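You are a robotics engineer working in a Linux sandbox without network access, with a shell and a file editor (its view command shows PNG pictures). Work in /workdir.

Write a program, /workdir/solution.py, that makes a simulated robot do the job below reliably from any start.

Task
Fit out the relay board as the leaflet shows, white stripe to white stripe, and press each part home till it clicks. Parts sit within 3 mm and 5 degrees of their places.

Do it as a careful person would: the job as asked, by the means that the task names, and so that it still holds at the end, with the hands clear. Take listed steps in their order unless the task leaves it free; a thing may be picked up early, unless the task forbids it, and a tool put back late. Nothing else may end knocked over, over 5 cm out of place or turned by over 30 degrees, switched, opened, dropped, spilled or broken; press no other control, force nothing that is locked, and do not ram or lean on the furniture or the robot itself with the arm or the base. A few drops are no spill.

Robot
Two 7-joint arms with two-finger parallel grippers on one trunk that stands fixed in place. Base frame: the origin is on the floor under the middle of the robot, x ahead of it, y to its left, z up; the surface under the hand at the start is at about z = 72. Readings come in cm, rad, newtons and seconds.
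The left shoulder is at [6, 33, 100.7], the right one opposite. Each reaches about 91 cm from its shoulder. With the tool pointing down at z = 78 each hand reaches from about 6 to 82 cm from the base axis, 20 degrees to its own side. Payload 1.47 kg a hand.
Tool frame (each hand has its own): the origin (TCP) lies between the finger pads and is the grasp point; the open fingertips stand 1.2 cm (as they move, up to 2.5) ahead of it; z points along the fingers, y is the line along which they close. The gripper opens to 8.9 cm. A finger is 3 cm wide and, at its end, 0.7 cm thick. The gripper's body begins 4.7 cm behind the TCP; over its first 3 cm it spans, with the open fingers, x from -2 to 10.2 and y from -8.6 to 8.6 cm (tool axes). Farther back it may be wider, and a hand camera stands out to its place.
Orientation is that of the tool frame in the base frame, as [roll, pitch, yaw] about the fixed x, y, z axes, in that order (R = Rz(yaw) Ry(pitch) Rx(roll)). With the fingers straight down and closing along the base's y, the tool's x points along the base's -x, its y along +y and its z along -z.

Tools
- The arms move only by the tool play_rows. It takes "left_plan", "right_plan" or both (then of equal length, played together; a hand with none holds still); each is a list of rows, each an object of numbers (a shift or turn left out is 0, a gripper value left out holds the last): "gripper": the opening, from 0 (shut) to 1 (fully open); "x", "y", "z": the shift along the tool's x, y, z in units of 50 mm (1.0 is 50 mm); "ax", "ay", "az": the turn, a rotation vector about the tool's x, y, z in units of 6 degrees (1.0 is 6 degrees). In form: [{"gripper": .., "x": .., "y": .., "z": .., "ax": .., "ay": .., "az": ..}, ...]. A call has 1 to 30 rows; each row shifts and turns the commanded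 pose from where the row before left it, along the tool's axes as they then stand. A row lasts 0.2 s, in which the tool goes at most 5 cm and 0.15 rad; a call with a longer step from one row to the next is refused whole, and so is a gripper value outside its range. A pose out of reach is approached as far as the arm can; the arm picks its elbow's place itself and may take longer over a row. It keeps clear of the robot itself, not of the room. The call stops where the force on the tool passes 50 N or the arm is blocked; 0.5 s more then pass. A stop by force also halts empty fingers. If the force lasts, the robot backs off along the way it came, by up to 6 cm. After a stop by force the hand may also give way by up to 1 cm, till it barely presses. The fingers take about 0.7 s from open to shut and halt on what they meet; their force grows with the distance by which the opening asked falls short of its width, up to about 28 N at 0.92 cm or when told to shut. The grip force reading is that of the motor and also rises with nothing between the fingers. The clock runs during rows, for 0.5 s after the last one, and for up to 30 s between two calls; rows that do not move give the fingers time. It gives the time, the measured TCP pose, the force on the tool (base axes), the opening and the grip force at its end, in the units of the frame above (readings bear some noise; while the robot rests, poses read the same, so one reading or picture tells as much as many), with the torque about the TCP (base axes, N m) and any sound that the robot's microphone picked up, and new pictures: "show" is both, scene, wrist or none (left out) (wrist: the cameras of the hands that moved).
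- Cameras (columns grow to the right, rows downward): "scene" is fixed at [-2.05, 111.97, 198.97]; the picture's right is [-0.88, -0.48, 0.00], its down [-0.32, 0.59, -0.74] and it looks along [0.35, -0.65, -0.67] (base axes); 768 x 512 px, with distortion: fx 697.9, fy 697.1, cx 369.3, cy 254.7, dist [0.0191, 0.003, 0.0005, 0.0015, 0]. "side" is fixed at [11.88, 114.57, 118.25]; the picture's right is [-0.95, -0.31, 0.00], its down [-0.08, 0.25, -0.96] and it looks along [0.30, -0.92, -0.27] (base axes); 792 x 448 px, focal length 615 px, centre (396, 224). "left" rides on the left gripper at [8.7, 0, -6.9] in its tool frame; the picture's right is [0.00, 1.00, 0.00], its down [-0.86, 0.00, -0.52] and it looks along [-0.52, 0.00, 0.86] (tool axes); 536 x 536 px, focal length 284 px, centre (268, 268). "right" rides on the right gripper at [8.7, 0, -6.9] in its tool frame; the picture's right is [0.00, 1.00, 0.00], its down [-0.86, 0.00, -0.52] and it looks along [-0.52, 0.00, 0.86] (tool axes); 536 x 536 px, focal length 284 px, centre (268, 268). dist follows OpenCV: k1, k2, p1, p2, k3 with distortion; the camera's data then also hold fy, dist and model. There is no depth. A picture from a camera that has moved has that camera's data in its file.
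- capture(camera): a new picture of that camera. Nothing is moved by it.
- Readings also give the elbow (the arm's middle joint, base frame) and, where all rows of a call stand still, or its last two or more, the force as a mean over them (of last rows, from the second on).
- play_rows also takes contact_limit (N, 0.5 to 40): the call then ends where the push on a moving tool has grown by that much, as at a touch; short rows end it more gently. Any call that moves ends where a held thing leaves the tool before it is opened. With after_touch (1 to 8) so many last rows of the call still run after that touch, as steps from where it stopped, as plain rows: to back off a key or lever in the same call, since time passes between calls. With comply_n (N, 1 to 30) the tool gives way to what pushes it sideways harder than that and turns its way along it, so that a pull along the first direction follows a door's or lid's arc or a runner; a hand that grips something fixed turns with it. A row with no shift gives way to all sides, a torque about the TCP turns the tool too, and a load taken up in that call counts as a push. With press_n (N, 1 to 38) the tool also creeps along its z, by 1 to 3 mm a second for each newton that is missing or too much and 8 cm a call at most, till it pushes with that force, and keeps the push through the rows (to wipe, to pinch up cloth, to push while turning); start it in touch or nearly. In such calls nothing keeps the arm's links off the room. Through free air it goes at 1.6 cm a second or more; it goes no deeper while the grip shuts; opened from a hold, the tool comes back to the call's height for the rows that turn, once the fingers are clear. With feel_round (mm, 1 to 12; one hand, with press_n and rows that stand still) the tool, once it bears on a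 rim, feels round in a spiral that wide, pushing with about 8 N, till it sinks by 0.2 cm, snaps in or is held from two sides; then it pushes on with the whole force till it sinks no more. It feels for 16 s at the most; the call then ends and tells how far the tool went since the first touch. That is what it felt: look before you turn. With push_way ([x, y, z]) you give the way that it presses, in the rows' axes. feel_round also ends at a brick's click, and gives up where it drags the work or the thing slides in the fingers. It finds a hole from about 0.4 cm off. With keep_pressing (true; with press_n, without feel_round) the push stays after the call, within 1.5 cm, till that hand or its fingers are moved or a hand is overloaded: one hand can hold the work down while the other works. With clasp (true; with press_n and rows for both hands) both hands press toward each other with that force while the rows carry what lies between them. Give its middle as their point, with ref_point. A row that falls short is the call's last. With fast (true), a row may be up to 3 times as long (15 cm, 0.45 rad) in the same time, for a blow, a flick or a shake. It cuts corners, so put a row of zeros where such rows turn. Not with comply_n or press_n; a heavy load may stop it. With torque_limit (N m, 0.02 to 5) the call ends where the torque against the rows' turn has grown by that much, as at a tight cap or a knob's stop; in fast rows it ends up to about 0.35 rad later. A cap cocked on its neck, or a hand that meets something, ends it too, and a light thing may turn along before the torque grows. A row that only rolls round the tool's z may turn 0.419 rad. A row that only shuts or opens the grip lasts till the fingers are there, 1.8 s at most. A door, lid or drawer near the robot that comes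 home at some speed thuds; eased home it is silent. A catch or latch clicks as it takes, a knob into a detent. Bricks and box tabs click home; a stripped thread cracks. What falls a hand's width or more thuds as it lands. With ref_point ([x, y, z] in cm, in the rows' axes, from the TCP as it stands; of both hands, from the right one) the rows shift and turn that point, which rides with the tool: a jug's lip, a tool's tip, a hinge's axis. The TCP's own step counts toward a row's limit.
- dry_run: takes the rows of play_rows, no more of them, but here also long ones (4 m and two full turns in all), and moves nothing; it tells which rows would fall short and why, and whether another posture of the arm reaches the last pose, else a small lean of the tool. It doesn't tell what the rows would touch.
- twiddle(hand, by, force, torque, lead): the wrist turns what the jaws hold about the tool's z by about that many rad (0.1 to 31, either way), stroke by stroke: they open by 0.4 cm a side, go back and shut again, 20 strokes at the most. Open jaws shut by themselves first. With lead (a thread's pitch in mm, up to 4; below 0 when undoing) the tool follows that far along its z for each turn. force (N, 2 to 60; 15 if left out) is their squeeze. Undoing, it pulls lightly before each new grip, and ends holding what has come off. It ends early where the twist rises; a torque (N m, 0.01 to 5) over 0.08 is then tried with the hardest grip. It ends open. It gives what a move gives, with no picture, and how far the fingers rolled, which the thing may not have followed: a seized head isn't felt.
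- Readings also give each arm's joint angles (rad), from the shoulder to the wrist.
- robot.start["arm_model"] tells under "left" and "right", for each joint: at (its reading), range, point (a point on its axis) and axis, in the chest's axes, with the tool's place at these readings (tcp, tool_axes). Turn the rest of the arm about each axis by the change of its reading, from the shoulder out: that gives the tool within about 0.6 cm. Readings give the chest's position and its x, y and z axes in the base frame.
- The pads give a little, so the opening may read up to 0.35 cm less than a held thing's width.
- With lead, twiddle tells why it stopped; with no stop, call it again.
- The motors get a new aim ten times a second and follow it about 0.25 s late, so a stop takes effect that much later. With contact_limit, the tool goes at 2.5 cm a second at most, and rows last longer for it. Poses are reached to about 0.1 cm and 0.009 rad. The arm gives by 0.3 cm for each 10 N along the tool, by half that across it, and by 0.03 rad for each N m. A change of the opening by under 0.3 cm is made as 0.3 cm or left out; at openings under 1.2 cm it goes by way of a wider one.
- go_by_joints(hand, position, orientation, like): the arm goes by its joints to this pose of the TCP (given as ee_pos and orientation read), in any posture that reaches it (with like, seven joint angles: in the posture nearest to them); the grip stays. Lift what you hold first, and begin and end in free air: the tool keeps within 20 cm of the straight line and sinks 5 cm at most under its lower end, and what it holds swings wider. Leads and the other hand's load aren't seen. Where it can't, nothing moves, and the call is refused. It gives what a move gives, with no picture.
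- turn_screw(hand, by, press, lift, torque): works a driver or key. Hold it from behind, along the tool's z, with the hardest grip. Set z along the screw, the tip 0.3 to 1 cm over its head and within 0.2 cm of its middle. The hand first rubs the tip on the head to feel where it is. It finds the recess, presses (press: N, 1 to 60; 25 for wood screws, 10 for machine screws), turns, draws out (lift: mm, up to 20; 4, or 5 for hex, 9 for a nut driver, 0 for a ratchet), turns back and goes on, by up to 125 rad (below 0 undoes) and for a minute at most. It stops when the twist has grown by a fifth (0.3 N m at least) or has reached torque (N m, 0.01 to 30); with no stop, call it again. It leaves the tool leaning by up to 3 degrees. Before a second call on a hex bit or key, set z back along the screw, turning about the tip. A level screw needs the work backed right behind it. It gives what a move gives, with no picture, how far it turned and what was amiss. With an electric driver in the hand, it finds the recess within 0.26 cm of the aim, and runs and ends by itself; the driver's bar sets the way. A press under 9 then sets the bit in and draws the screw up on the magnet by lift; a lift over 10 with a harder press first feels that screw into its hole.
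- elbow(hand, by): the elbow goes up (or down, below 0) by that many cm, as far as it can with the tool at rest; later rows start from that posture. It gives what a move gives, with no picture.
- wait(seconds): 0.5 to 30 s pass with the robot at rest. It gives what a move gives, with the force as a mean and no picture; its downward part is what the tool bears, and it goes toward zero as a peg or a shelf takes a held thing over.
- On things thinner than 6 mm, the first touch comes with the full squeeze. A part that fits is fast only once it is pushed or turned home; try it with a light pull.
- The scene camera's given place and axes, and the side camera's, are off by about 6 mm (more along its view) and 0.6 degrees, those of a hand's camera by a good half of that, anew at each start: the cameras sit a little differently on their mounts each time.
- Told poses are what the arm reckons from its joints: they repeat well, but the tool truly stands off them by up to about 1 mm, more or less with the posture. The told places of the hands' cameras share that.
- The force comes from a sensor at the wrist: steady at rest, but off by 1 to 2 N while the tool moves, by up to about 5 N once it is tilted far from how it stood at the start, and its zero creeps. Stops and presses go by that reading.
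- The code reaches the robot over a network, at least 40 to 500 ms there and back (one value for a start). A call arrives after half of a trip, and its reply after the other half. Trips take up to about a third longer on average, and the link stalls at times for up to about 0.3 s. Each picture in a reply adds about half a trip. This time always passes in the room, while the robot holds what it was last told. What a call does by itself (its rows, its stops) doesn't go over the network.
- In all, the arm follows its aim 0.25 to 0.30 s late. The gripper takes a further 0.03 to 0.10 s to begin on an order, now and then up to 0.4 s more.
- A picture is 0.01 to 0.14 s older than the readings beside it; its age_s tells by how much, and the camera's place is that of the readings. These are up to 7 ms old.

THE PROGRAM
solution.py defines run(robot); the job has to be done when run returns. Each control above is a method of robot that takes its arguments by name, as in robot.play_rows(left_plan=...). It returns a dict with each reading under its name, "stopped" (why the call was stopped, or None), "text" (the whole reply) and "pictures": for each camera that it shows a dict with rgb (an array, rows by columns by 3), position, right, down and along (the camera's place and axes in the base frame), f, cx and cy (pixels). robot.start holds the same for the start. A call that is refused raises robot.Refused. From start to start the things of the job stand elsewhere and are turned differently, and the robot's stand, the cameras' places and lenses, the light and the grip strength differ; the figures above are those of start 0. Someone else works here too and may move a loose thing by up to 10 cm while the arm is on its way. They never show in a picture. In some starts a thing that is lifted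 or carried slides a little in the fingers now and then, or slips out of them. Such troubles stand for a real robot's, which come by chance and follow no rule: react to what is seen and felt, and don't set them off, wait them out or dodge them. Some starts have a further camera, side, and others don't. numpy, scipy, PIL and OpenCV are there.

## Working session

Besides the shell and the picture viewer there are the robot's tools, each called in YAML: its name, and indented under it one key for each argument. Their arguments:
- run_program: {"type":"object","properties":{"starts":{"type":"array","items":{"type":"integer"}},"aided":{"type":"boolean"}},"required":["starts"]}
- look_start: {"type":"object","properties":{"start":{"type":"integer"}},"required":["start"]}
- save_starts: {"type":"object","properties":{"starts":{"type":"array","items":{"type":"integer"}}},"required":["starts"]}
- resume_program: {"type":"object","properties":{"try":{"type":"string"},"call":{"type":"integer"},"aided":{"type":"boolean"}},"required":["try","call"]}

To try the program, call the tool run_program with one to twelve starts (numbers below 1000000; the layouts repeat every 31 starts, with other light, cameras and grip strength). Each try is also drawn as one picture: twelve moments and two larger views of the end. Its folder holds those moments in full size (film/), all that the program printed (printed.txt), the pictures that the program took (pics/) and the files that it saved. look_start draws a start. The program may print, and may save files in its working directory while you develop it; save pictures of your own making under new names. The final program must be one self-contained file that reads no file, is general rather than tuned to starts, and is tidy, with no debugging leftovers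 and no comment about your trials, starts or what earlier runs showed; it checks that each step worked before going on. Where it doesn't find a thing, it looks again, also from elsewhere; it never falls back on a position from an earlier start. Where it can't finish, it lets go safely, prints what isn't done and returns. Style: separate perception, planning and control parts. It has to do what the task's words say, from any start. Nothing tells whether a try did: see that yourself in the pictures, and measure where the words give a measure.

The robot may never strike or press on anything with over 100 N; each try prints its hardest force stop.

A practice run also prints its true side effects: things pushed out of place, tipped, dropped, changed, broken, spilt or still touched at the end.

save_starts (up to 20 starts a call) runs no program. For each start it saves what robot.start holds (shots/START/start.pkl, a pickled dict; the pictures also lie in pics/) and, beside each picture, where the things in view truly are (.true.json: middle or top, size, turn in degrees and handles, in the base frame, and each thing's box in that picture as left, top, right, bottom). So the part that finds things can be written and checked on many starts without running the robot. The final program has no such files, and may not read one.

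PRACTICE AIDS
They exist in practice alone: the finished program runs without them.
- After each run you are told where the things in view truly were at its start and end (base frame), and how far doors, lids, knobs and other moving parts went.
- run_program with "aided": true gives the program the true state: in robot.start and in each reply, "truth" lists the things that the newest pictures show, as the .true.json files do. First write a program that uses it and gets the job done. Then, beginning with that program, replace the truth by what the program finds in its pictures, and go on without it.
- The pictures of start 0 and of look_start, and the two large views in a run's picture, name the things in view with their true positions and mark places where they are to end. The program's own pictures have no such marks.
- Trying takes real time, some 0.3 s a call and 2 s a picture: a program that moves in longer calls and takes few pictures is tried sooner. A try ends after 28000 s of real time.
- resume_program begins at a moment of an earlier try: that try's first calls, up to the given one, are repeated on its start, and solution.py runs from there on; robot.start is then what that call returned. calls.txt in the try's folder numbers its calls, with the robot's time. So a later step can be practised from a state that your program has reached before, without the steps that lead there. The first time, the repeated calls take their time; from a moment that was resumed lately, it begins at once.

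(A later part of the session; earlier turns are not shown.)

```bash
cd /workdir/dev; cat src/a_geometry.py src/b_models.py
```

```text
"""Fits out the relay board: red relay, three blue relays, terminal block, fuse, capacitor.

The parts lie on their sides. One hand picks a part up by the pin end of its body and passes it
to the other, which takes it by the top, lines it up with its socket in the wrist camera and
presses it home. Lengths are in cm, forces in N, poses are 4 x 4 matrices.
"""
import copy
import functools
import heapq
import itertools
import operator
import re
from collections import namedtuple

import cv2
import numpy as np
from scipy import ndimage
from scipy.optimize import least_squares
from scipy.spatial.transform import Rotation

# ======================================================================================
# Geometry
# ======================================================================================

X, Y, Z = np.eye(3)
SIGNS = np.array(list(itertools.product((-1.0, 1.0), repeat=3)))
Box = namedtuple("Box", "pose half paint")


def unit(v):
    return v / np.maximum(np.linalg.norm(v, axis=-1, keepdims=True), 1e-9)


def frame(rotation=np.eye(3), position=(0, 0, 0)):
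    pose = np.zeros(np.broadcast_shapes(np.shape(rotation)[:-2], np.shape(position)[:-1]) + (4, 4))
    pose[..., :3, :3], pose[..., :3, 3], pose[..., 3, 3] = rotation, position, 1
    return pose


def shift(*position):
    return frame(position=np.ravel(position))


def turn(axis, degrees):
    return frame(Rotation.from_rotvec(np.multiply.outer(np.radians(degrees), axis)).as_matrix())


def twist(vector):
    """The pose for a shift and a rotation vector, given as six numbers."""
    return frame(Rotation.from_rotvec(vector[..., 3:]).as_matrix(), vector[..., :3])


def untwist(pose):
    turned = Rotation.from_matrix(pose[..., :3, :3]).as_rotvec()
    return np.concatenate([pose[..., :3, 3], turned], -1)


def inverse(pose):
    back = np.swapaxes(pose[..., :3, :3], -1, -2)
    return frame(back, -(back @ pose[..., :3, 3:])[..., 0])


def carry(pose, points):
    """Points given in a pose's frame, in the outer frame. Several poses give several sets."""
    origin = pose[..., :3, 3] if pose.ndim == 2 else pose[..., None, :3, 3]
    return points @ np.swapaxes(pose[..., :3, :3], -1, -2) + origin


def apart(a, b):
    """Distance and angle in degrees between two poses."""
    step = untwist(inverse(a) @ b)
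    return np.linalg.norm(step[:3]), np.degrees(np.linalg.norm(step[3:]))


def between(a, b, share):
    return a @ twist(share * untwist(inverse(a) @ b))


def span(x, y, z, paint=None):
    """The box between the given limits."""
    limits = np.array([x, y, z], float)
    return Box(shift(limits.mean(1)), np.abs(limits[:, 1] - limits[:, 0]) / 2, paint)


def placed(pose, boxes, grow=0.0):
    return [Box(pose @ b.pose, b.half + grow, b.paint) for b in boxes]


def box_distance(box, points):
    """Signed distance of points from a box."""
    beyond = np.abs(carry(inverse(box.pose), points)) - box.half
    return np.linalg.norm(np.maximum(beyond, 0), axis=-1) + np.minimum(beyond.max(-1), 0)


def box_skin(box, pitch):
    """Points all over a box's surface."""
    axes = [np.linspace(-1, 1, int(np.ceil(2 * h / pitch)) + 1) for h in box.half]
    grid = np.stack(np.meshgrid(*axes), -1).reshape(-1, 3)
    return carry(box.pose, grid[np.abs(grid).max(1) == 1] * box.half)


def cast(eye, rays, box):
    """How many ray lengths from the eye each ray enters the box; infinite where it misses."""
    start = carry(inverse(box.pose), eye)
    ray = rays @ box.pose[:3, :3] + 1e-9
    a, b = (-box.half - start) / ray, (box.half - start) / ray
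    enter, leave = np.minimum(a, b).max(-1), np.maximum(a, b).min(-1)
    return np.where((enter < leave) & (leave > 0), enter, np.inf)


def hidden(points, eye, boxes):
    """Which points have a box between them and the eye."""
    return np.any([cast(eye, points - eye, box) < 1 for box in boxes], 0)


def box_gap(relative, half_a, half_b):
    """The widest gap that a plane leaves between two boxes; relative is b's pose in a's frame."""
    axes, offset = relative[:, :3, :3], relative[:, :3, 3]
    spread = np.abs(axes)
    gaps = [np.abs(offset) - half_a - (spread * half_b[:, None]).sum(2),
            np.abs((axes * offset[..., None]).sum(1)) - half_b - (spread * half_a[..., None]).sum(1)]
    for i in range(3):
        j, k = (i + 1) % 3, (i + 2) % 3
        reach = half_a[:, [j]] * spread[:, k] + half_a[:, [k]] * spread[:, j]
        reach += np.roll(half_b, 1, 1) * np.roll(spread[:, i], -1, 1)
        reach += np.roll(half_b, -1, 1) * np.roll(spread[:, i], 1, 1)
        distance = np.abs(offset[:, [k]] * axes[:, j] - offset[:, [j]] * axes[:, k])
        sine = np.hypot(axes[:, j], axes[:, k])
        gaps.append(np.where(sine > 0.05, (distance - reach) / np.maximum(sine, 0.05), -np.inf))
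    return np.max(gaps, (0, 2))


def clearance(poses, boxes, obstacles, enough=3.0):
    """For each pose, the gap between the boxes that ride on it and the obstacles, up to enough."""
    riding = poses[:, None] @ np.array([b.pose for b in boxes])
    halves = np.array([b.half for b in boxes])
    least, middles = np.full(len(poses), float(enough)), riding[..., :3, 3]
    if not len(poses):
        return least
    radii, hubs = np.linalg.norm(halves, axis=1) + enough, middles.mean(0)
    strays = np.linalg.norm(middles - hubs, axis=-1).max(0)
    for obstacle in obstacles:
        if (box_distance(obstacle, hubs) > radii + strays).all():
            continue
        pose, box = np.nonzero(box_distance(obstacle, middles) < radii)
        if len(pose):
            relative = inverse(obstacle.pose) @ riding[pose, box]
            np.minimum.at(least, pose, box_gap(relative, obstacle.half[None], halves[box]))
    return least


def climb(score, guesses, spread, rng, rounds=7, size=300):
    """Random search for the pose near the guesses that scores best; spread is six numbers."""
    poses, scores = guesses, score(guesses)
    for scale in np.geomspace(1, 0.06, rounds):
        best = np.argsort(-scores)[:10]
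        moves = twist(rng.normal(size=(size, 6)) * scale * np.array(spread))
        fresh = poses[rng.choice(best, size)] @ moves
        poses, scores = np.r_[poses[best], fresh], np.r_[scores[best], score(fresh)]
    return poses[scores.argmax()], scores.max()


def segment(start, end, pitch=0.25, inset=0.1):
    """Rows of (point, direction) along a straight edge."""
    start, end = np.array(start, float), np.array(end, float)
    count = max(1, round(np.linalg.norm(end - start) / pitch))
    share = inset + (1 - 2 * inset) * (np.arange(count)[:, None] + 0.5) / count
    return np.c_[start + share * (end - start), np.tile(unit(end - start), (count, 1))]


def rectangle(x, y, z, pitch=0.25, inset=0.1):
    """The edges of a level rectangle, counter-clockwise."""
    corners = [(x[1], y[1], z), (x[0], y[1], z), (x[0], y[0], z), (x[1], y[0], z)]
    return np.concatenate([segment(corners[i - 1], corners[i], pitch, inset) for i in range(4)])

# ======================================================================================
# What the things look like
# ======================================================================================

HANDS = ("left", "right")
OTHER = {"left": "right", "right": "left"}
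TABLE_GUESS = 72.0
WORK_AREA = ((20, 95), (-75, 55))
PARTS_RANGE = 50.0
FULL_OPEN = 8.88
PAD_HALF = 1.5

# The board's frame lies level with the socket tops; x points to the sockets' white stripes.
SOCKET_HEIGHT = 2.65
SOCKET_HALF = 1.654
PCB_LEVEL = -1.55
SOCKETS = {"MAIN": (3.3, 8.1), "COIL 1": (3.3, 2.7), "COIL 2": (3.3, -2.7), "COIL 3": (3.3, -8.1),
           "24 V IN": (-3.3, 6.8), "FUSE": (-3.3, 0.0), "4700 uF": (-3.3, -6.8)}
LEAFLET_ORDER = [("red relay", "MAIN"), ("blue relay", "COIL 1"), ("blue relay", "COIL 2"),
                 ("blue relay", "COIL 3"), ("terminal block", "24 V IN"), ("fuse", "FUSE"),
                 ("capacitor", "4700 uF")]
PCB_X, PCB_Y = (-7.25, 7.75), (-11.5, 11.5)
BOARD = [span((-7.7, 8.3), (-13.5, 13.5), (-SOCKET_HEIGHT, -2.25), "grey"),
         span(PCB_X, PCB_Y, (PCB_LEVEL - 0.16, PCB_LEVEL), "pcb")]
BOARD += [span((x - SOCKET_HALF, x + SOCKET_HALF), (y - SOCKET_HALF, y + SOCKET_HALF),
               (PCB_LEVEL, 0), "socket") for x, y in SOCKETS.values()]

# The holders' and the leaflet's frames lie on the table, the leaflet's at the middle of its foot.
HOLDER = span((-6.25, 6.25), (-5.5, 5.5), (0, 1.6), "holder")
LEAFLET_SLOPE = turn(Y, 27)
LEAFLET, = placed(LEAFLET_SLOPE, [span((0, 14), (-21, 21), (0, 30), "clutter")])
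CLUTTER_HEIGHT = 7.0


def board_outline():
    """Rows of (point, direction, sign); the sign is 1 where the left side is the brighter."""
    rows = [(rectangle(PCB_X, PCB_Y, PCB_LEVEL, 1.2), 0)]
    for name, (x, y) in SOCKETS.items():
        across = (y - SOCKET_HALF, y + SOCKET_HALF)
        rows.append((rectangle((x - SOCKET_HALF, x + SOCKET_HALF), across, 0, 0.6), 0))
        if name != "FUSE":
            rows.append((rectangle((x + 1.26, x + 1.632), (y - 1.318, y + 1.318), 0.01, 0.45), 1))
    return np.concatenate([np.c_[edge, np.full(len(edge), sign)] for edge, sign in rows])


BOARD_OUTLINE = board_outline()


def fingertip(width):
    """How far the fingertips stand ahead of the TCP at this opening."""
    return np.sqrt(5.5 ** 2 - (width / 2 - 0.8935) ** 2) - 3.004


def finger_boxes(width):
    tip, inner, boxes = fingertip(width), width / 2, []
    for half, y, z in ((PAD_HALF, (inner, inner + 0.7), (tip - 3.7, tip)),
                       (0.9, (inner + 0.7, inner + 1.4), (tip - 3.7, tip - 0.75)),
                       (1.5, (inner + 0.4, inner + 2.2), (tip - 5.0, tip - 3.7)),
                       (1.7, (inner + 0.2, inner + 3.6), (tip - 6.4, tip - 5.0)),
                       (1.9, (inner * 0.7, max(6.4, inner + 4.1)), (-9.0, tip - 6.4))):
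        boxes += [span((-half, half), np.multiply(side, y), z, "hand") for side in (1, -1)]
    return boxes


HAND_BODY = [span((-2.0, 2.0), (-5.2, 5.2), (-7.0, -4.7), "hand"),
             span((-3.75, 3.75), (-5.2, 5.2), (-15.0, -7.0), "hand"),
             span((-6.0, -3.75), (-1.8, 1.8), (-15.0, -8.3), "hand")]
HAND_CAMERA = span((3.75, 11.2), (-2.4, 2.4), (-11.0, -4.7), "hand")


def hand_boxes(width):
    return finger_boxes(width) + HAND_BODY + [HAND_CAMERA]


def pad_outline():
    """Edges of the open fingers that stand out in the hand's own camera."""
    y, z = FULL_OPEN / 2, fingertip(FULL_OPEN)
    edges = np.r_[segment((-1.1, y + 0.068, z), (1.0, y + 0.068, z)),
                  segment((-1.5, y + 0.028, z - 3.0), (-1.5, y + 0.028, z - 0.4)),
                  segment((1.5, y + 0.62, z - 0.123), (1.5, y + 0.3, z - 0.123), 0.1),
                  segment((1.5, y + 0.763, z - 0.9), (1.5, y + 0.763, z - 0.1))]
    return np.c_[np.r_[edges, edges * [1, -1, 1, 1, -1, 1]], np.zeros(2 * len(edges))]


BLADE_LENGTH = 1.1
BODY, GREY = 0, 1


class Kind:
    """A kind of part. Its frame lies in the body's middle; z points to its top, x to its stripe.

    half is the body's half size. Blades are (x, y, half size in x, half size in y). rolls are the
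    turns about z that leave the body as it is, which only the stripe tells apart. covers is how
    much of the body the pads take at the pin end and at the top.
    """

    def __init__(self, name, paint, half, blades, rolls, covers, **details):
        self.name, self.paint, self.half, self.covers = name, paint, np.array(half), covers
        self.rolls, self.round, self.rocks = np.array(rolls), len(rolls) > 4, "rim" in details
        x, y, self.top = half
        self.blades = [span((a - dx, a + dx), (b - dy, b + dy), (-self.top - BLADE_LENGTH, -self.top),
                            "part") for a, b, dx, dy in blades]
        self.hull = [Box(np.eye(4), self.half, "part")]
        self.edges, self.skin = [], []
        if self.round:
            self.shape_can(**details)
        else:
            self.shape_block(**details)
        for blade in self.blades:
            self.add_box(blade, GREY, 0.25)
        self.edges, self.skin = np.concatenate(self.edges), np.concatenate(self.skin)
        self.boxes = self.hull + self.blades
        self.corners = np.concatenate([carry(b.pose, SIGNS * b.half) for b in self.boxes])
        points = np.concatenate([box_skin(box, 0.3) for box in self.boxes])
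        outer = np.min([box_distance(box, points) for box in self.hull], 0) > -0.02
        self.surface = points[outer][np.unique(np.round(points[outer] * 6), True, axis=0)[1]]

    def add_edges(self, edges, sign=0):
        self.edges.append(np.c_[edges, np.full(len(edges), sign)])

    def add_skin(self, points, normals, area, paint):
        """Rows of (point, normal times area, paint)."""
        self.skin.append(np.c_[points, np.broadcast_to(normals * area, points.shape),
                               np.full(len(points), paint)])

    def add_box(self, box, paint, pitch=0.4, lids=(1, -1)):
        faces = [(axis, side) for axis in (0, 1) for side in (1, -1)] + [(2, side) for side in lids]
        for axis, side in faces:
            area = 4 * np.prod(np.delete(box.half, axis))
            if area > 0.2:
                counts = np.ceil(2 * box.half / pitch)
                axes = [(2 * np.arange(n) + 1) / n - 1 for n in counts]
                axes[axis] = [side]
                grid = np.stack(np.meshgrid(*axes), -1).reshape(-1, 3) * box.half
                self.add_skin(carry(box.pose, grid), side * np.eye(3)[axis], area / len(grid), paint)
        corners = carry(box.pose, SIGNS * box.half)
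        for i, j in itertools.combinations(range(8), 2):
            along = np.nonzero(SIGNS[i] != SIGNS[j])[0]
            if len(along) == 1 and box.half[along[0]] > 0.15:
                if along[0] == 2 or SIGNS[i, 2] in lids or SIGNS[i, 2] > 0:
                    self.add_edges(segment(corners[i], corners[j], 0.22))

    def shape_block(self, stripe=None, base=0.0, rim=None):
        x, y, top = self.half
        shoulder = top - (rim[2] if rim else 0)
        self.add_box(span((-x, x), (-y, y), (base - top, shoulder)), BODY,
                     lids=[1] * (not rim) + [-1] * (not base))
        if base:
            self.add_box(span((-x, x), (-y, y), (-top, base - top)), GREY, lids=[-1])
        if rim:
            self.hull.append(span((-rim[0], rim[0]), (-rim[1], rim[1]), (shoulder, top), "part"))
            self.add_box(self.hull[-1], BODY)
        self.stripe = np.zeros((0, 6))
        if stripe:
            across, along = stripe[:2], (-stripe[2], stripe[2])
            self.add_edges(rectangle(across, along, top, 0.22), 1)
            line = segment((np.mean(across), along[0], top), (np.mean(across), along[1], top), 0.2)
            self.stripe = np.c_[line[:, :3], np.tile(Z, (len(line), 1))]

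    def shape_can(self, stripe, chamfer, disc):
        radius, _, top = self.half
        facet = [radius * np.cos(np.pi / 16), radius * np.sin(np.pi / 16), top]
        self.hull = [Box(turn(Z, angle), np.array(facet), "part") for angle in np.arange(0, 180, 22.5)]
        out = turn(Z, np.arange(5, 360, 10))[:, :3, 0]
        for ring, z, sign in ((radius, -top, 0), (radius - chamfer, top - chamfer, 0), (disc, top, 1)):
            self.add_edges(np.c_[ring * out + z * Z, np.cross(Z, out)], sign)
        for ring, z, area in ((0.4 * radius, -top, 0.2), (0.8 * radius, -top, 0.39), (radius, top, 0.15)):
            self.add_skin(ring * out[::3] + z * Z, np.sign(z) * Z, area, GREY)
        for z in np.linspace(-0.9, 0.9, 10) * top:
            self.add_skin(radius * out[::2] + z * Z, out[::2], 4 * np.pi * radius * top / 180, GREY)
        for side in (1, -1):
            foot = radius * turn(Z, side * stripe)[:3, 0]
            ends = [foot - top * Z, foot + (top - 3 * chamfer) * Z, foot * disc / radius + top * Z]
            self.add_edges(segment(*ends[:2][::side], 0.25), 1)
            self.add_edges(segment(*[end + chamfer * Z for end in ends[1:][::side]], 0.1, 0.2), 1)
        out = turn(Z, np.linspace(-0.85, 0.85, 7) * stripe)[:, :3, 0]
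        self.stripe = np.concatenate([np.c_[radius * out + z * top * Z, out] for z in (-0.6, 0, 0.6)]
                                     + [np.c_[(radius + disc) / 2 * out + top * Z, unit(out / 3 + Z)]])

    def nearest(self, pose, expected):
        """The pose, or its twin if the part has no stripe and that is nearer to what is expected."""
        twins = [pose] if len(self.stripe) else pose @ turn(Z, self.rolls)
        return min(twins, key=lambda twin: apart(twin, expected)[1])

    def outline(self, eye):
        """The edges that show from an eye given in the part's frame."""
        core = placed(np.eye(4), self.hull, -0.1 if self.round else -0.015)
        edges = self.edges[~hidden(self.edges[:, :3], eye, core)]
        radius, distance = self.half[0], np.hypot(*eye[:2])
        if not self.round or distance < 1.5 * radius:
            return edges
        angles = np.arctan2(eye[1], eye[0]) + np.array([1, -1]) * np.arccos(radius / distance)
        feet = radius * turn(Z, np.degrees(angles))[:, :3, 0]
        sides = np.concatenate([segment(p - self.top * Z, p + self.top * Z, 0.2) for p in feet])
        return np.r_[edges, np.c_[sides, np.zeros(len(sides))]]


RELAY = dict(half=(1.38, 1.38, 1.34), rolls=(0, 90, 180, 270), covers=(1.2, 1.1), base=0.25,
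             stripe=(0.72, 1.2, 1.2),
             blades=[(0.87, 0, 0.04, 0.315), (0, 0.84, 0.315, 0.04), (0, -0.84, 0.315, 0.04),
                     (-0.7, 0, 0.315, 0.04)])
KINDS = {kind.name: kind for kind in (
    Kind("red relay", "red", **RELAY),
    Kind("blue relay", "blue", **RELAY),
    Kind("terminal block", "green", (0.725, 1.293, 1.045), rolls=(0, 180), covers=(0.8, 0.9),
         blades=[(0.27, 0, 0.04, 0.2), (-0.15, 0.8, 0.2, 0.04), (-0.15, -0.8, 0.2, 0.04)],
         stripe=(0.38, 0.64, 1.17)),
    Kind("fuse", "yellow", (0.4, 1.44, 1.085), rolls=(0, 180), covers=(0.9, 0.9),
         blades=[(0, 0.8, 0.04, 0.4), (0, -0.8, 0.04, 0.4)], rim=(0.595, 1.48, 0.38)),
    Kind("capacitor", "grey", (1.49, 1.49, 1.99), rolls=range(0, 360, 4), covers=(2.0, 1.6),
         blades=[(0, 0.5, 0.25, 0.04), (0, -0.6, 0.04, 0.25)], stripe=27, chamfer=0.06, disc=1.175))}
```

```bash
cd /workdir/dev; cat src/c_vision.py src/d_room.py src/f_scene.py
```

```text
# ======================================================================================
# Perception: pictures and edge fitting
# ======================================================================================


PALM_ROW = 450
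# The distance of a held part, judged by its size, comes out a little long and is this uncertain.
RANGE_BIAS, RANGE_DOUBT = 0.08, 0.09
# A paint's direction among the tints (red against green, blue against green), and its depth.
PAINTS = {"red": ((0.99, -0.15), 0.45, 9), "blue": ((-0.62, 0.78), 0.22, 9),
          "yellow": ((0.15, -0.99), 0.48, 9), "green": ((-0.84, -0.54), 0.22, 9),
          "brown": ((0.74, -0.67), 0.09, 0.55)}


class Camera:
    """A wrist camera: the correction of its told place, and the tint it gives to grey things."""

    def __init__(self):
        self.mount = np.eye(4)
        self.tint = np.zeros(3, np.float32)


class View:
    """One wrist picture, with the hands as they stood when it was taken."""

    def __init__(self, hand, camera, picture, tools, widths):
        self.hand, self.camera, self.raw, self.tool = hand, camera, picture["rgb"], tools[hand]
        axes = np.c_[picture["right"], picture["down"], picture["along"]]
        self.told = frame(Rotation.from_matrix(axes).as_matrix(), picture["position"])
        self.focal = picture["f"]
        self.centre = np.array([picture["cx"], picture["cy"]]) - 0.5
        self.size = np.array([self.raw.shape[1], PALM_ROW])
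        self.hands = placed(tools[hand], finger_boxes(widths[hand]))
        self.hands += placed(tools[OTHER[hand]], hand_boxes(widths[OTHER[hand]]))

    @property
    def pose(self):
        return self.told @ self.camera.mount

    @property
    def eye(self):
        return self.pose[:3, 3]

    def pixels(self, seen):
        """Where points given in the camera's frame fall in the picture."""
        return self.centre + self.focal * seen[..., :2] / np.maximum(seen[..., 2:], 0.3)

    def project(self, points):
        return self.pixels(carry(inverse(self.pose), points))

    def at_depth(self, seen, expected, doubt=np.inf):
        """A seen point, slid along its ray by up to doubt to the distance of an expected one."""
        ray = unit(seen - self.eye)
        return seen + ray * np.clip((expected - seen) @ ray, -doubt, doubt)

    def ranged(self, seen, expected, doubts):
        """The likeliest point on the ray of a seen one, given where it is expected and how surely."""
        ray = unit(seen - self.eye)
        pull = ray / doubts ** 2
        return seen + ray * (pull @ (expected - seen) - RANGE_BIAS / RANGE_DOUBT ** 2) / (
            pull @ ray + RANGE_DOUBT ** -2)

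    def inside(self, pixels, margin=0):
        return ((pixels >= margin) & (pixels < self.size - margin)).all(-1)

    def colours(self):
        """Red and blue against green, and brightness, all on a log scale."""
        smooth = cv2.GaussianBlur(self.raw[:PALM_ROW].astype(np.float32), (0, 0), 0.8)
        red, green, blue = cv2.split(np.log(smooth + 6))
        return np.dstack([red - green, blue - green, (red + green + blue) / 3]) - self.camera.tint

    def silhouette(self, boxes, grow=0.0):
        """Mask of the pixels that the boxes cover."""
        canvas = np.zeros(self.size[::-1], np.uint8)
        for box in placed(inverse(self.pose), boxes, grow):
            seen = box_skin(box, 6.0)
            corners = self.pixels(seen[seen[:, 2] > 0.5])
            if len(corners) > 2:
                hull = cv2.convexHull(np.clip(corners * 8, -3e4, 3e4).astype(np.int32))
                cv2.fillConvexPoly(canvas, hull, 1, shift=3)
        return canvas > 0


def lookup(image, pixels, smooth=cv2.INTER_LINEAR):
    """An image's values at the given pixels; zero outside."""
    flat = pixels.reshape(len(pixels), -1, 2).astype(np.float32)
    return cv2.remap(image, flat, None, smooth).reshape(pixels.shape[:-1] + image.shape[2:])


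def likeness(colours, paint):
    """How well colours suit a paint, from 0 to 1."""
    red, blue = colours[..., 0], colours[..., 1]
    if paint == "grey":
        return np.clip((0.27 - np.hypot(red, blue)) / 0.13, 0, 1)
    (a, b), least, most = PAINTS[paint]
    depth, aside = a * red + b * blue, np.abs(a * blue - b * red)
    margin = np.min([depth - least, most - depth, 0.07 + 0.35 * depth - aside], 0)
    return np.clip(0.5 + margin / 0.1, 0, 1)


def find_edges(view, pixels, along, sign, reach):
    """Offset and strength of the best edge across each given bit of outline."""
    across = np.c_[along[:, 1], -along[:, 0]]
    steps = np.arange(-reach - 1.5, reach + 1.51, 0.25)
    line = pixels[:, None] + steps[:, None] * across[:, None]
    image = view.raw.astype(np.float32)
    profile = sum(lookup(image, line + k * along[:, None], cv2.INTER_CUBIC) for k in (-1, 0, 1)) / 3
    slope = 4 * ndimage.gaussian_filter1d(profile, 2.5, axis=1, order=1)
    height = np.where(sign[:, None] == 0, np.linalg.norm(slope, axis=2),
                      np.maximum(0, slope.sum(2) / 1.73 * sign[:, None]))
    middle, steps = height[:, 1:-1], steps[1:-1]
    peak = (middle > height[:, :-2]) & (middle >= height[:, 2:]) & (np.abs(steps) <= reach)
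    merit = np.where(peak, np.sqrt(middle) * np.exp(-(steps / reach) ** 2), 0)
    best, rows = merit.argmax(1), np.arange(len(pixels))
    a, b, c = (height[rows, best + k] for k in range(3))
    offset = steps[best] + 0.125 * (a - c) / np.minimum(a - 2 * b + c, -1e-6)
    contrast = b / (3.0 + 0.04 * profile[rows, best + 1].mean(1))
    return across, offset, np.where(merit.max(1) > 0, np.clip(contrast - 0.5, 0, 1), 0)


def edge_equations(view, pose, outline, reach):
    """For each bit of outline in view: its change with the pose, its offset and its weight."""
    seen_from = inverse(view.pose) @ pose
    seen = carry(seen_from, outline[:, :3])
    pixels = view.pixels(seen)
    along = view.pixels(seen + 0.01 * outline[:, 3:6] @ seen_from[:3, :3].T) - pixels
    usable = view.inside(pixels, reach + 3) & (seen[:, 2] > 2)
    usable &= np.linalg.norm(along, axis=1) * seen[:, 2] > 0.002 * view.focal
    if not usable.any():
        return np.zeros((0, 6)), np.zeros((0, 2)), np.zeros(0), np.zeros(0)
    outline, seen, pixels, along = outline[usable], seen[usable], pixels[usable], unit(along[usable])
    across, offset, weight = find_edges(view, pixels, along, outline[:, 6], reach)
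    ray = np.c_[across, -(across * seen[:, :2]).sum(1) / seen[:, 2]] * view.focal / seen[:, 2:]
    push = ray @ seen_from[:3, :3]
    change = np.c_[push, np.cross(outline[:, :3], push)]
    return change, across * view.focal / seen[:, 2:], offset, weight


Fit = namedtuple("Fit", "pose information support")


def fit_edges(pose, views, outline_of, reaches, leeway, play=0.04):
    """Moves a model till its outline lies on the pictures' edges.

    outline_of(view, pose) gives the bits in sight. leeway is how far the pose may be off, as six
    numbers; play is how far each picture's told place may be. support is the share of the
    outline that ends on an edge.
    """
    first, slips = pose, np.zeros(2 * len(views))
    prior = 1 / np.r_[leeway, np.full(len(slips), play if len(views) > 1 else 1e-4)] ** 2
    for reach in reaches:
        blocks = []
        for i, view in enumerate(views):
            change, slide, offset, weight = edge_equations(view, pose, outline_of(view, pose), reach)
            spread = np.zeros((len(offset), len(slips)))
            spread[:, 2 * i:2 * i + 2] = slide
            blocks.append(np.c_[change, spread, offset, weight])
        table = np.concatenate(blocks)
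        change, offset, weight = table[:, :-2], table[:, -2], table[:, -1]
        gone = np.r_[untwist(inverse(first) @ pose), np.zeros(len(slips))]
        step = np.r_[np.zeros(6), slips]
        for scale in np.geomspace(reach, max(0.4, reach / 4), 4):
            trust = weight / (1 + ((offset - change @ step) / scale) ** 2) ** 2 / 0.7 ** 2
            information = change.T @ (change * trust[:, None]) + np.diag(prior)
            step = np.linalg.solve(information, change.T @ (trust * offset) - prior * gone)
        pose, slips = pose @ twist(step[:6]), step[6:]
    hits = weight * np.exp(-((offset - change @ step) / 0.9) ** 2)
    return Fit(pose, information[:6, :6], hits.sum() / max(len(hits), 20))


def ground_grid(x, y, z, pitch):
    axes = np.meshgrid(np.arange(*x, pitch), np.arange(*y, pitch), indexing="ij")
    return np.stack(np.broadcast_arrays(*axes, z), -1)


# ======================================================================================
# Perception: the board, the cameras' true places and the rest of the table
# ======================================================================================


def pattern_score(views, pattern, blur):
    """A function that tells how well poses of a pattern match the views, up to about 1.

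    A pattern has rows of a point, how green it is and how much brighter than its surroundings.
    """
    cues = []
    for view in views:
        red, blue, bright = cv2.split(view.colours())
        is_open = np.float32(~view.silhouette(view.hands, 0.15))
        green = np.clip(8 * np.minimum(-red - 0.11, 0.05 - blue), -1, 1)
        around = [cv2.GaussianBlur(layer, (0, 0), 4 * blur) for layer in (bright * is_open, is_open)]
        brighter = np.clip(2 * (bright - around[0] / (around[1] + 1e-3)), -1, 1)
        cues.append(cv2.GaussianBlur(np.dstack([green * is_open, brighter * is_open]), (0, 0), blur))

    def score(poses):
        points = carry(poses, pattern[:, :3])
        seen = sum(lookup(cue, view.project(points)) for view, cue in zip(views, cues))
        return (seen * pattern[:, 3:]).sum((1, 2)) / np.abs(pattern[:, 3:]).sum() / len(views)

    return score


def board_pattern():
    flat = ground_grid((-9.0, 9.6), (-13.5, 13.6), PCB_LEVEL, 0.9).reshape(-1, 3)
    off_socket = np.min([box_distance(b, flat) for b in BOARD[2:]], 0) > 0.6
    on_pcb = box_distance(BOARD[1], flat) < 0.01
    rows = [np.c_[flat, 2.0 * on_pcb - 1, 0 * on_pcb][off_socket]]
    for name, (x, y) in SOCKETS.items():
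        for dx, dy in itertools.product((-1.446, -0.7, 0.6, 1.446), (-1.1, -0.4, 0.4, 1.1)):
            bright = 2 * np.sign(dx) if abs(dx) > 1 and name != "FUSE" else 0
            rows.append([[x + dx, y + dy, 0, -2, bright]])
    return np.concatenate(rows)


def rim_pattern(inside, outside):
    """The pattern of a bright thing on the table, from points in and round its outline."""
    return np.concatenate([np.c_[points, np.tile([0, sign / len(points)], (len(points), 1))]
                           for points, sign in ((inside, 1), (outside, -1))])


def fit_board(view, pose, reaches, cover=()):
    """The board's pose as one picture shows it; cover lists boxes that may stand in the way."""
    def outline_of(view, pose):
        boxes = placed(pose, BOARD[2:], -0.02) + placed(np.eye(4), view.hands + list(cover), 0.15)
        return BOARD_OUTLINE[~hidden(carry(pose, BOARD_OUTLINE[:, :3]), view.eye, boxes)]

    return fit_edges(pose, [view], outline_of, reaches, [1, 1, 1, 0.02, 0.02, 0.05])


def sight_board(view, guesses, spread, rng):
    """The fit of the board near the best of the guesses, or None."""
    score = pattern_score([view], board_pattern(), 1.5)
    pose, match = max((climb(score, guess[None], spread, rng) for guess in guesses),
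                      key=lambda found: found[1])
    fit = fit_board(view, pose, (4, 3, 2, 1.5))
    return fit if match > 0.25 and fit.support > 0.5 else None


def find_board(view, rng):
    """The board's pose from one picture, or None."""
    grid = ground_grid(*WORK_AREA, TABLE_GUESS + SOCKET_HEIGHT + PCB_LEVEL, 0.5)
    green = likeness(view.colours(), "green")
    share = ndimage.uniform_filter(lookup(green, view.project(grid)), 32)
    for _ in range(3):
        x, y, _ = grid[np.unravel_index(share.argmax(), share.shape)]
        guesses = shift(x, y, TABLE_GUESS + SOCKET_HEIGHT) @ turn(Z, np.arange(0, 360, 90))
        fit = sight_board(view, guesses, [1.5, 2.5, 0.2, 0, 0, 0.25], rng)
        if fit:
            return fit.pose
        share[np.hypot(grid[..., 0] - x, grid[..., 1] - y) < 12] = 0
    return None


def sight_fingers(views):
    """The fit of a hand's open fingers in the mean of its pictures, which blurs all else."""
    mean = copy.copy(views[0])
    mean.raw = np.mean([view.raw for view in views], 0)
    leeway = [1, 1, 1, 0.03, 0.03, 0.03]
    return fit_edges(mean.tool, [mean], lambda view, pose: pad_outline(), (7, 4, 2), leeway)


def calibrate(views, board, rng):
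    """Sets the cameras' mounts and tints from their views of the board; returns its pose."""
    sightings, cameras = [], {view.hand: view.camera for view in views}

    def note(view, fit, truly):
        seen = inverse(view.pose) @ fit.pose
        lever = np.eye(6)
        lever[:3, 3:] = np.cross(np.eye(3), inverse(seen)[:3, 3])
        arm_error = lever @ np.diag([0.04] * 3 + [0.001] * 3) ** 2 @ lever.T
        weight = np.linalg.cholesky(np.linalg.inv(np.linalg.inv(fit.information) + arm_error)).T
        sightings.append((view, seen, weight, truly))

    def unpack(x):
        return shift(x[:3]) @ turn(Z, np.degrees(x[3])), dict(zip(cameras, twist(x[4:].reshape(-1, 6))))

    def misfit(x):
        board, mounts = unpack(x)
        rows = [weight @ untwist(inverse(view.told @ mounts[view.hand] @ seen) @ truly(board))
                for view, seen, weight, truly in sightings]
        play = x[4:].reshape(-1, 6) / ([0.4] * 3 + [0.007] * 3)
        return np.r_[np.ravel(rows), play.ravel(), (x[2] - SOCKET_HEIGHT - TABLE_GUESS) / 0.04]

    for hand, camera in cameras.items():
        own, greys = [view for view in views if view.hand == hand], []
        fingers = sight_fingers(own)
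        if fingers.support > 0.7:
            note(own[0], fingers, lambda board, tool=own[0].tool: tool)
        for view in own:
            fit = sight_board(view, [board], [0.5, 0.5, 0.3, 0, 0, 0.01], rng)
            if fit:
                note(view, fit, lambda board: board)
                tops = view.project(carry(fit.pose, np.array([(x - 1.2, y - 1, 0) for x, y in SOCKETS.values()])))
                greys += list(lookup(view.colours(), tops[None])[0, view.inside(tops, 3)])
        if greys:
            camera.tint = camera.tint + np.float32(np.median(greys, 0) * [1, 1, 0])
    start = np.r_[untwist(board)[[0, 1, 2, 5]], np.zeros(6 * len(cameras))]
    board, mounts = unpack(least_squares(misfit, start, loss="soft_l1", f_scale=2).x)
    for hand, camera in cameras.items():
        camera.mount = mounts[hand]
    return board


def find_leaflet(views, board, rng):
    """The pose of the leaflet that stands behind the board."""
    def border(grow):
        foot = [(-min(grow, 0), y, 0) for y in np.linspace(-19, 19, 14)]
        sides = [(0, side * (21 + grow), z) for side in (1, -1) for z in np.linspace(1.5, 9, 7)]
        points = carry(LEAFLET_SLOPE, np.array([(0, y, x) for x, y, _ in foot] + sides))
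        points[:len(foot), 0] -= max(grow, 0)
        return points

    score = pattern_score(views, rim_pattern(border(-0.6), border(0.8)), 2.0)
    places = ground_grid((9, 24), (-18, 18), -SOCKET_HEIGHT, 1.0).reshape(-1, 3)
    guesses = board @ frame(position=places)
    return climb(score, guesses, [0.8, 2, 0, 0, 0, 0.06], rng)[0]


def find_holders(views, board, rng):
    """The poses of the white blocks on both sides of the board."""
    x, y, top = HOLDER.half * [1, 1, 2]
    inside = rectangle((0.7 - x, x - 0.7), (0.7 - y, y - 0.7), top, 1.5)[:, :3]
    outside = rectangle((-x - 1.3, x + 1.3), (-y - 1.3, y + 1.3), 0.5, 1.5)[:, :3]
    score = pattern_score(views, rim_pattern(inside, outside), 3.0)
    outline = rectangle((-x, x), (-y, y), top, 0.7)
    outline = np.c_[outline, np.ones(len(outline))]

    def outline_of(view, pose):
        return outline[~hidden(carry(pose, outline[:, :3]), view.eye, view.hands)]

    holders = []
    for across in ((16, 34), (-34, -16)):
        places = ground_grid((-14, 6), across, -SOCKET_HEIGHT, 1.5).reshape(-1, 3)
        guesses = board @ frame(position=places)
        pose, _ = climb(score, guesses, [1, 1, 0, 0, 0, 0.15], rng)
        fit = fit_edges(pose, views, outline_of, (6, 3, 2), [1, 1, 1e-3, 1e-4, 1e-4, 0.1])
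        if fit.support > 0.4:
            holders.append(fit.pose)
    return holders
# ======================================================================================
# Perception: what is known of the table and the things on it
# ======================================================================================


class Part:
    """A part that has been seen: loose on the table, held in a hand or seated."""

    def __init__(self, kind, pose):
        self.kind, self.pose, self.state = kind, pose, "loose"
        self.failures, self.pressed = 0, False

    @property
    def place(self):
        return self.pose[:3, 3]

    @property
    def boxes(self):
        return placed(self.pose, self.kind.boxes)


class Room:
    """The board, the parts and all that the arms have to keep clear of."""

    def __init__(self, rng):
        self.rng, self.table, self.wall = rng, TABLE_GUESS, WORK_AREA[1][0]
        self.board, self.fixtures, self.clutter = None, [], []
        self.parts, self.seated, self.struck_off = [], {}, []
        self.unexplored = [span((66, 120), (-80, 80), (0, 100)), self.slab(10)]
        self.grid = ground_grid(*WORK_AREA, self.table, 0.5)
        self.bare = self.seen = np.zeros(self.grid.shape[:2])
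        self.in_use = np.ones(self.grid.shape[:2], bool)

    def slab(self, height):
        return span((15, 130), (-100, 130), (0, self.table + height))

    def known(self, but=None):
        """Boxes of the things that pictures are expected to show."""
        parts = [part for part in self.parts if part is not but and part.state != "held"]
        return self.fixtures + [box for part in parts for box in part.boxes]

    def obstacles(self, but=None):
        wall = span((-60, 130), (self.wall - 30, self.wall), (0, 200))
        return self.known(but) + self.clutter + self.unexplored + [wall]

    def seat(self, kind, socket):
        """The pose of a part that sits in its socket."""
        return self.board @ shift(*SOCKETS[socket], kind.top)

    def note_seated(self, part, socket):
        part.state, part.pose, self.seated[socket] = "seated", self.seat(part.kind, socket), part

    def stands_in(self, part, socket):
        """Whether a part stands in a socket the right way round, be it home or not."""
        seat = self.seat(part.kind, socket)
        distance, angle = apart(part.kind.nearest(part.pose, seat), seat)
        return distance < 1.0 and (abs(part.pose[2, 2]) > 0.95 if part.kind.round else angle < 15)

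    def looks_home(self, part, socket, views):
        """Whether the views show a part on its seat."""
        seat = self.seat(part.kind, socket)
        fit = fit_part(part.kind, seat, views, self.known(part), (3, 2, 1.5), [0.1] * 3 + [0.015] * 3)
        distance, angle = apart(fit.pose, seat)
        return fit.support > 0.5 and distance < 0.3 and angle < 5

    def set_board(self, board):
        self.board, self.table = board, board[2, 3] - SOCKET_HEIGHT
        self.fixtures = placed(board, BOARD) + self.fixtures[len(BOARD):]
        if self.unexplored:
            behind = board @ shift(10, 0, -SOCKET_HEIGHT) @ LEAFLET_SLOPE
            self.unexplored = placed(behind, [span((0, 30), (-80, 80), (0, 32))]) + [self.slab(7)]

    def find_fixtures(self, views):
        leaflet = find_leaflet(views, self.board, self.rng)
        self.fixtures = placed(self.board, BOARD) + placed(leaflet, [LEAFLET])
        for holder in find_holders(views, self.board, self.rng):
            self.fixtures += placed(holder, [HOLDER])
        self.unexplored = []

    def map_table(self, views):
        """Notes where the table is bare; the wall is at its right end, and the rest is clutter."""
        for view in views:
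            is_open = np.float32(~view.silhouette(view.hands + self.known(), 0.3))
            brown = likeness(cv2.GaussianBlur(view.colours(), (0, 0), 1.0), "brown")
            pixels = view.project(self.grid)
            self.seen = self.seen + (lookup(is_open, pixels) > 0.5)
            self.bare = self.bare + (lookup(brown * is_open, pixels) > 0.5)
        x, y = self.grid[..., 0], self.grid[..., 1]
        length = 0.5 * ((self.bare > 0.5 * self.seen) & (x > 32) & (x < 75)).sum(0)
        ends = y[0][(y[0] < self.board[1, 3] - 20) & (length < 8)]
        self.wall = min(self.wall, ends.max(initial=y.min()))
        explained = y < self.wall + 1
        for box in self.fixtures:
            explained |= box_distance(box, self.grid + 0.1 * Z) < 2
            explained |= box_distance(box, self.grid + 8 * Z) < 0
        cluttered = ndimage.binary_opening((self.bare == 0) & ~explained, np.ones((11, 11)))
        self.in_use, self.clutter = ~ndimage.binary_dilation(cluttered, iterations=3), []
        self.in_use &= (y > self.wall + 1) & (y < self.board[1, 3] + PARTS_RANGE)
        for j in range(0, cluttered.shape[1], 5):
            strip = cluttered[:, j:j + 5].any(1) & (x[:, 0] > 32)
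            for run, in ndimage.find_objects(ndimage.label(strip)[0]):
                self.clutter.append(span(x[[run.start, run.stop - 1], 0], y[0, j] + np.array([0, 2.5]),
                                         (0, self.table + CLUTTER_HEIGHT)))

    def loose(self, kind):
        return [part for part in self.parts if part.kind is kind and part.state == "loose"]

    def missing(self, kind):
        wanted = sum(name == kind.name for name, _ in LEAFLET_ORDER)
        return wanted - sum(part.kind is kind for part in self.parts)

    def finder(self, kind, place, views, but=None):
        return Finder(kind, place, views, self.known(but), self.table, self.rng)

    def find_parts(self, views):
        """Adds the parts that the views show and that aren't yet listed."""
        for kind in filter(self.missing, KINDS.values()):
            evidences = [Evidence(view, self.known(), self.table) for view in views]
            grid = self.grid + np.multiply.outer(kind.half.min() + np.array([0.3, 1.6, 3]), Z)[:, None, None]
            doubtful = []
            for place in vote(kind, evidences, grid, self.in_use, self.missing(kind) + 4):
                chosen = best_views(views, place, self.known(), 3)
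                if self.missing(kind) and len(chosen) > 1 and self.vacant(place):
                    sighting = self.finder(kind, place, chosen).anyhow(place)
                    if sighting.convincing and sighting.support > 0.6:
                        self.add(kind, sighting.pose)
                    elif sighting.convincing:
                        doubtful.append(sighting)
            for sighting in sorted(doubtful, key=lambda seen: self.strikes(seen.pose) - seen.merit):
                self.add(kind, sighting.pose)

    def strikes(self, pose):
        """How often a closer look has failed to show a part at about this place."""
        return sum(apart(pose, other)[0] < 3 for other in self.struck_off)

    def vacant(self, place):
        return all(box_distance(box, place) > 0.3 for box in self.known())

    def add(self, kind, pose):
        if self.missing(kind) and self.vacant(pose[:3, 3]):
            self.parts.append(Part(kind, pose))

    def check_parts(self, views, parts, afresh=None):
        """Refits those of the loose parts that the views show, and strikes off any that is gone."""
        for part in [part for part in parts if part.state == "loose"]:
            chosen = best_views(views, part.place, self.known(part), 3)
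            if len(chosen) > 1:
                finder = self.finder(part.kind, part.place, chosen, part)
                sighting = finder.near(part.pose)
                if part is afresh or not sighting.convincing:
                    sighting = max(sighting, finder.anyhow(part.place), key=merit)
                part.pose = sighting.pose
                if not sighting.convincing:
                    self.parts.remove(part)
                    self.struck_off.append(part.pose)
```

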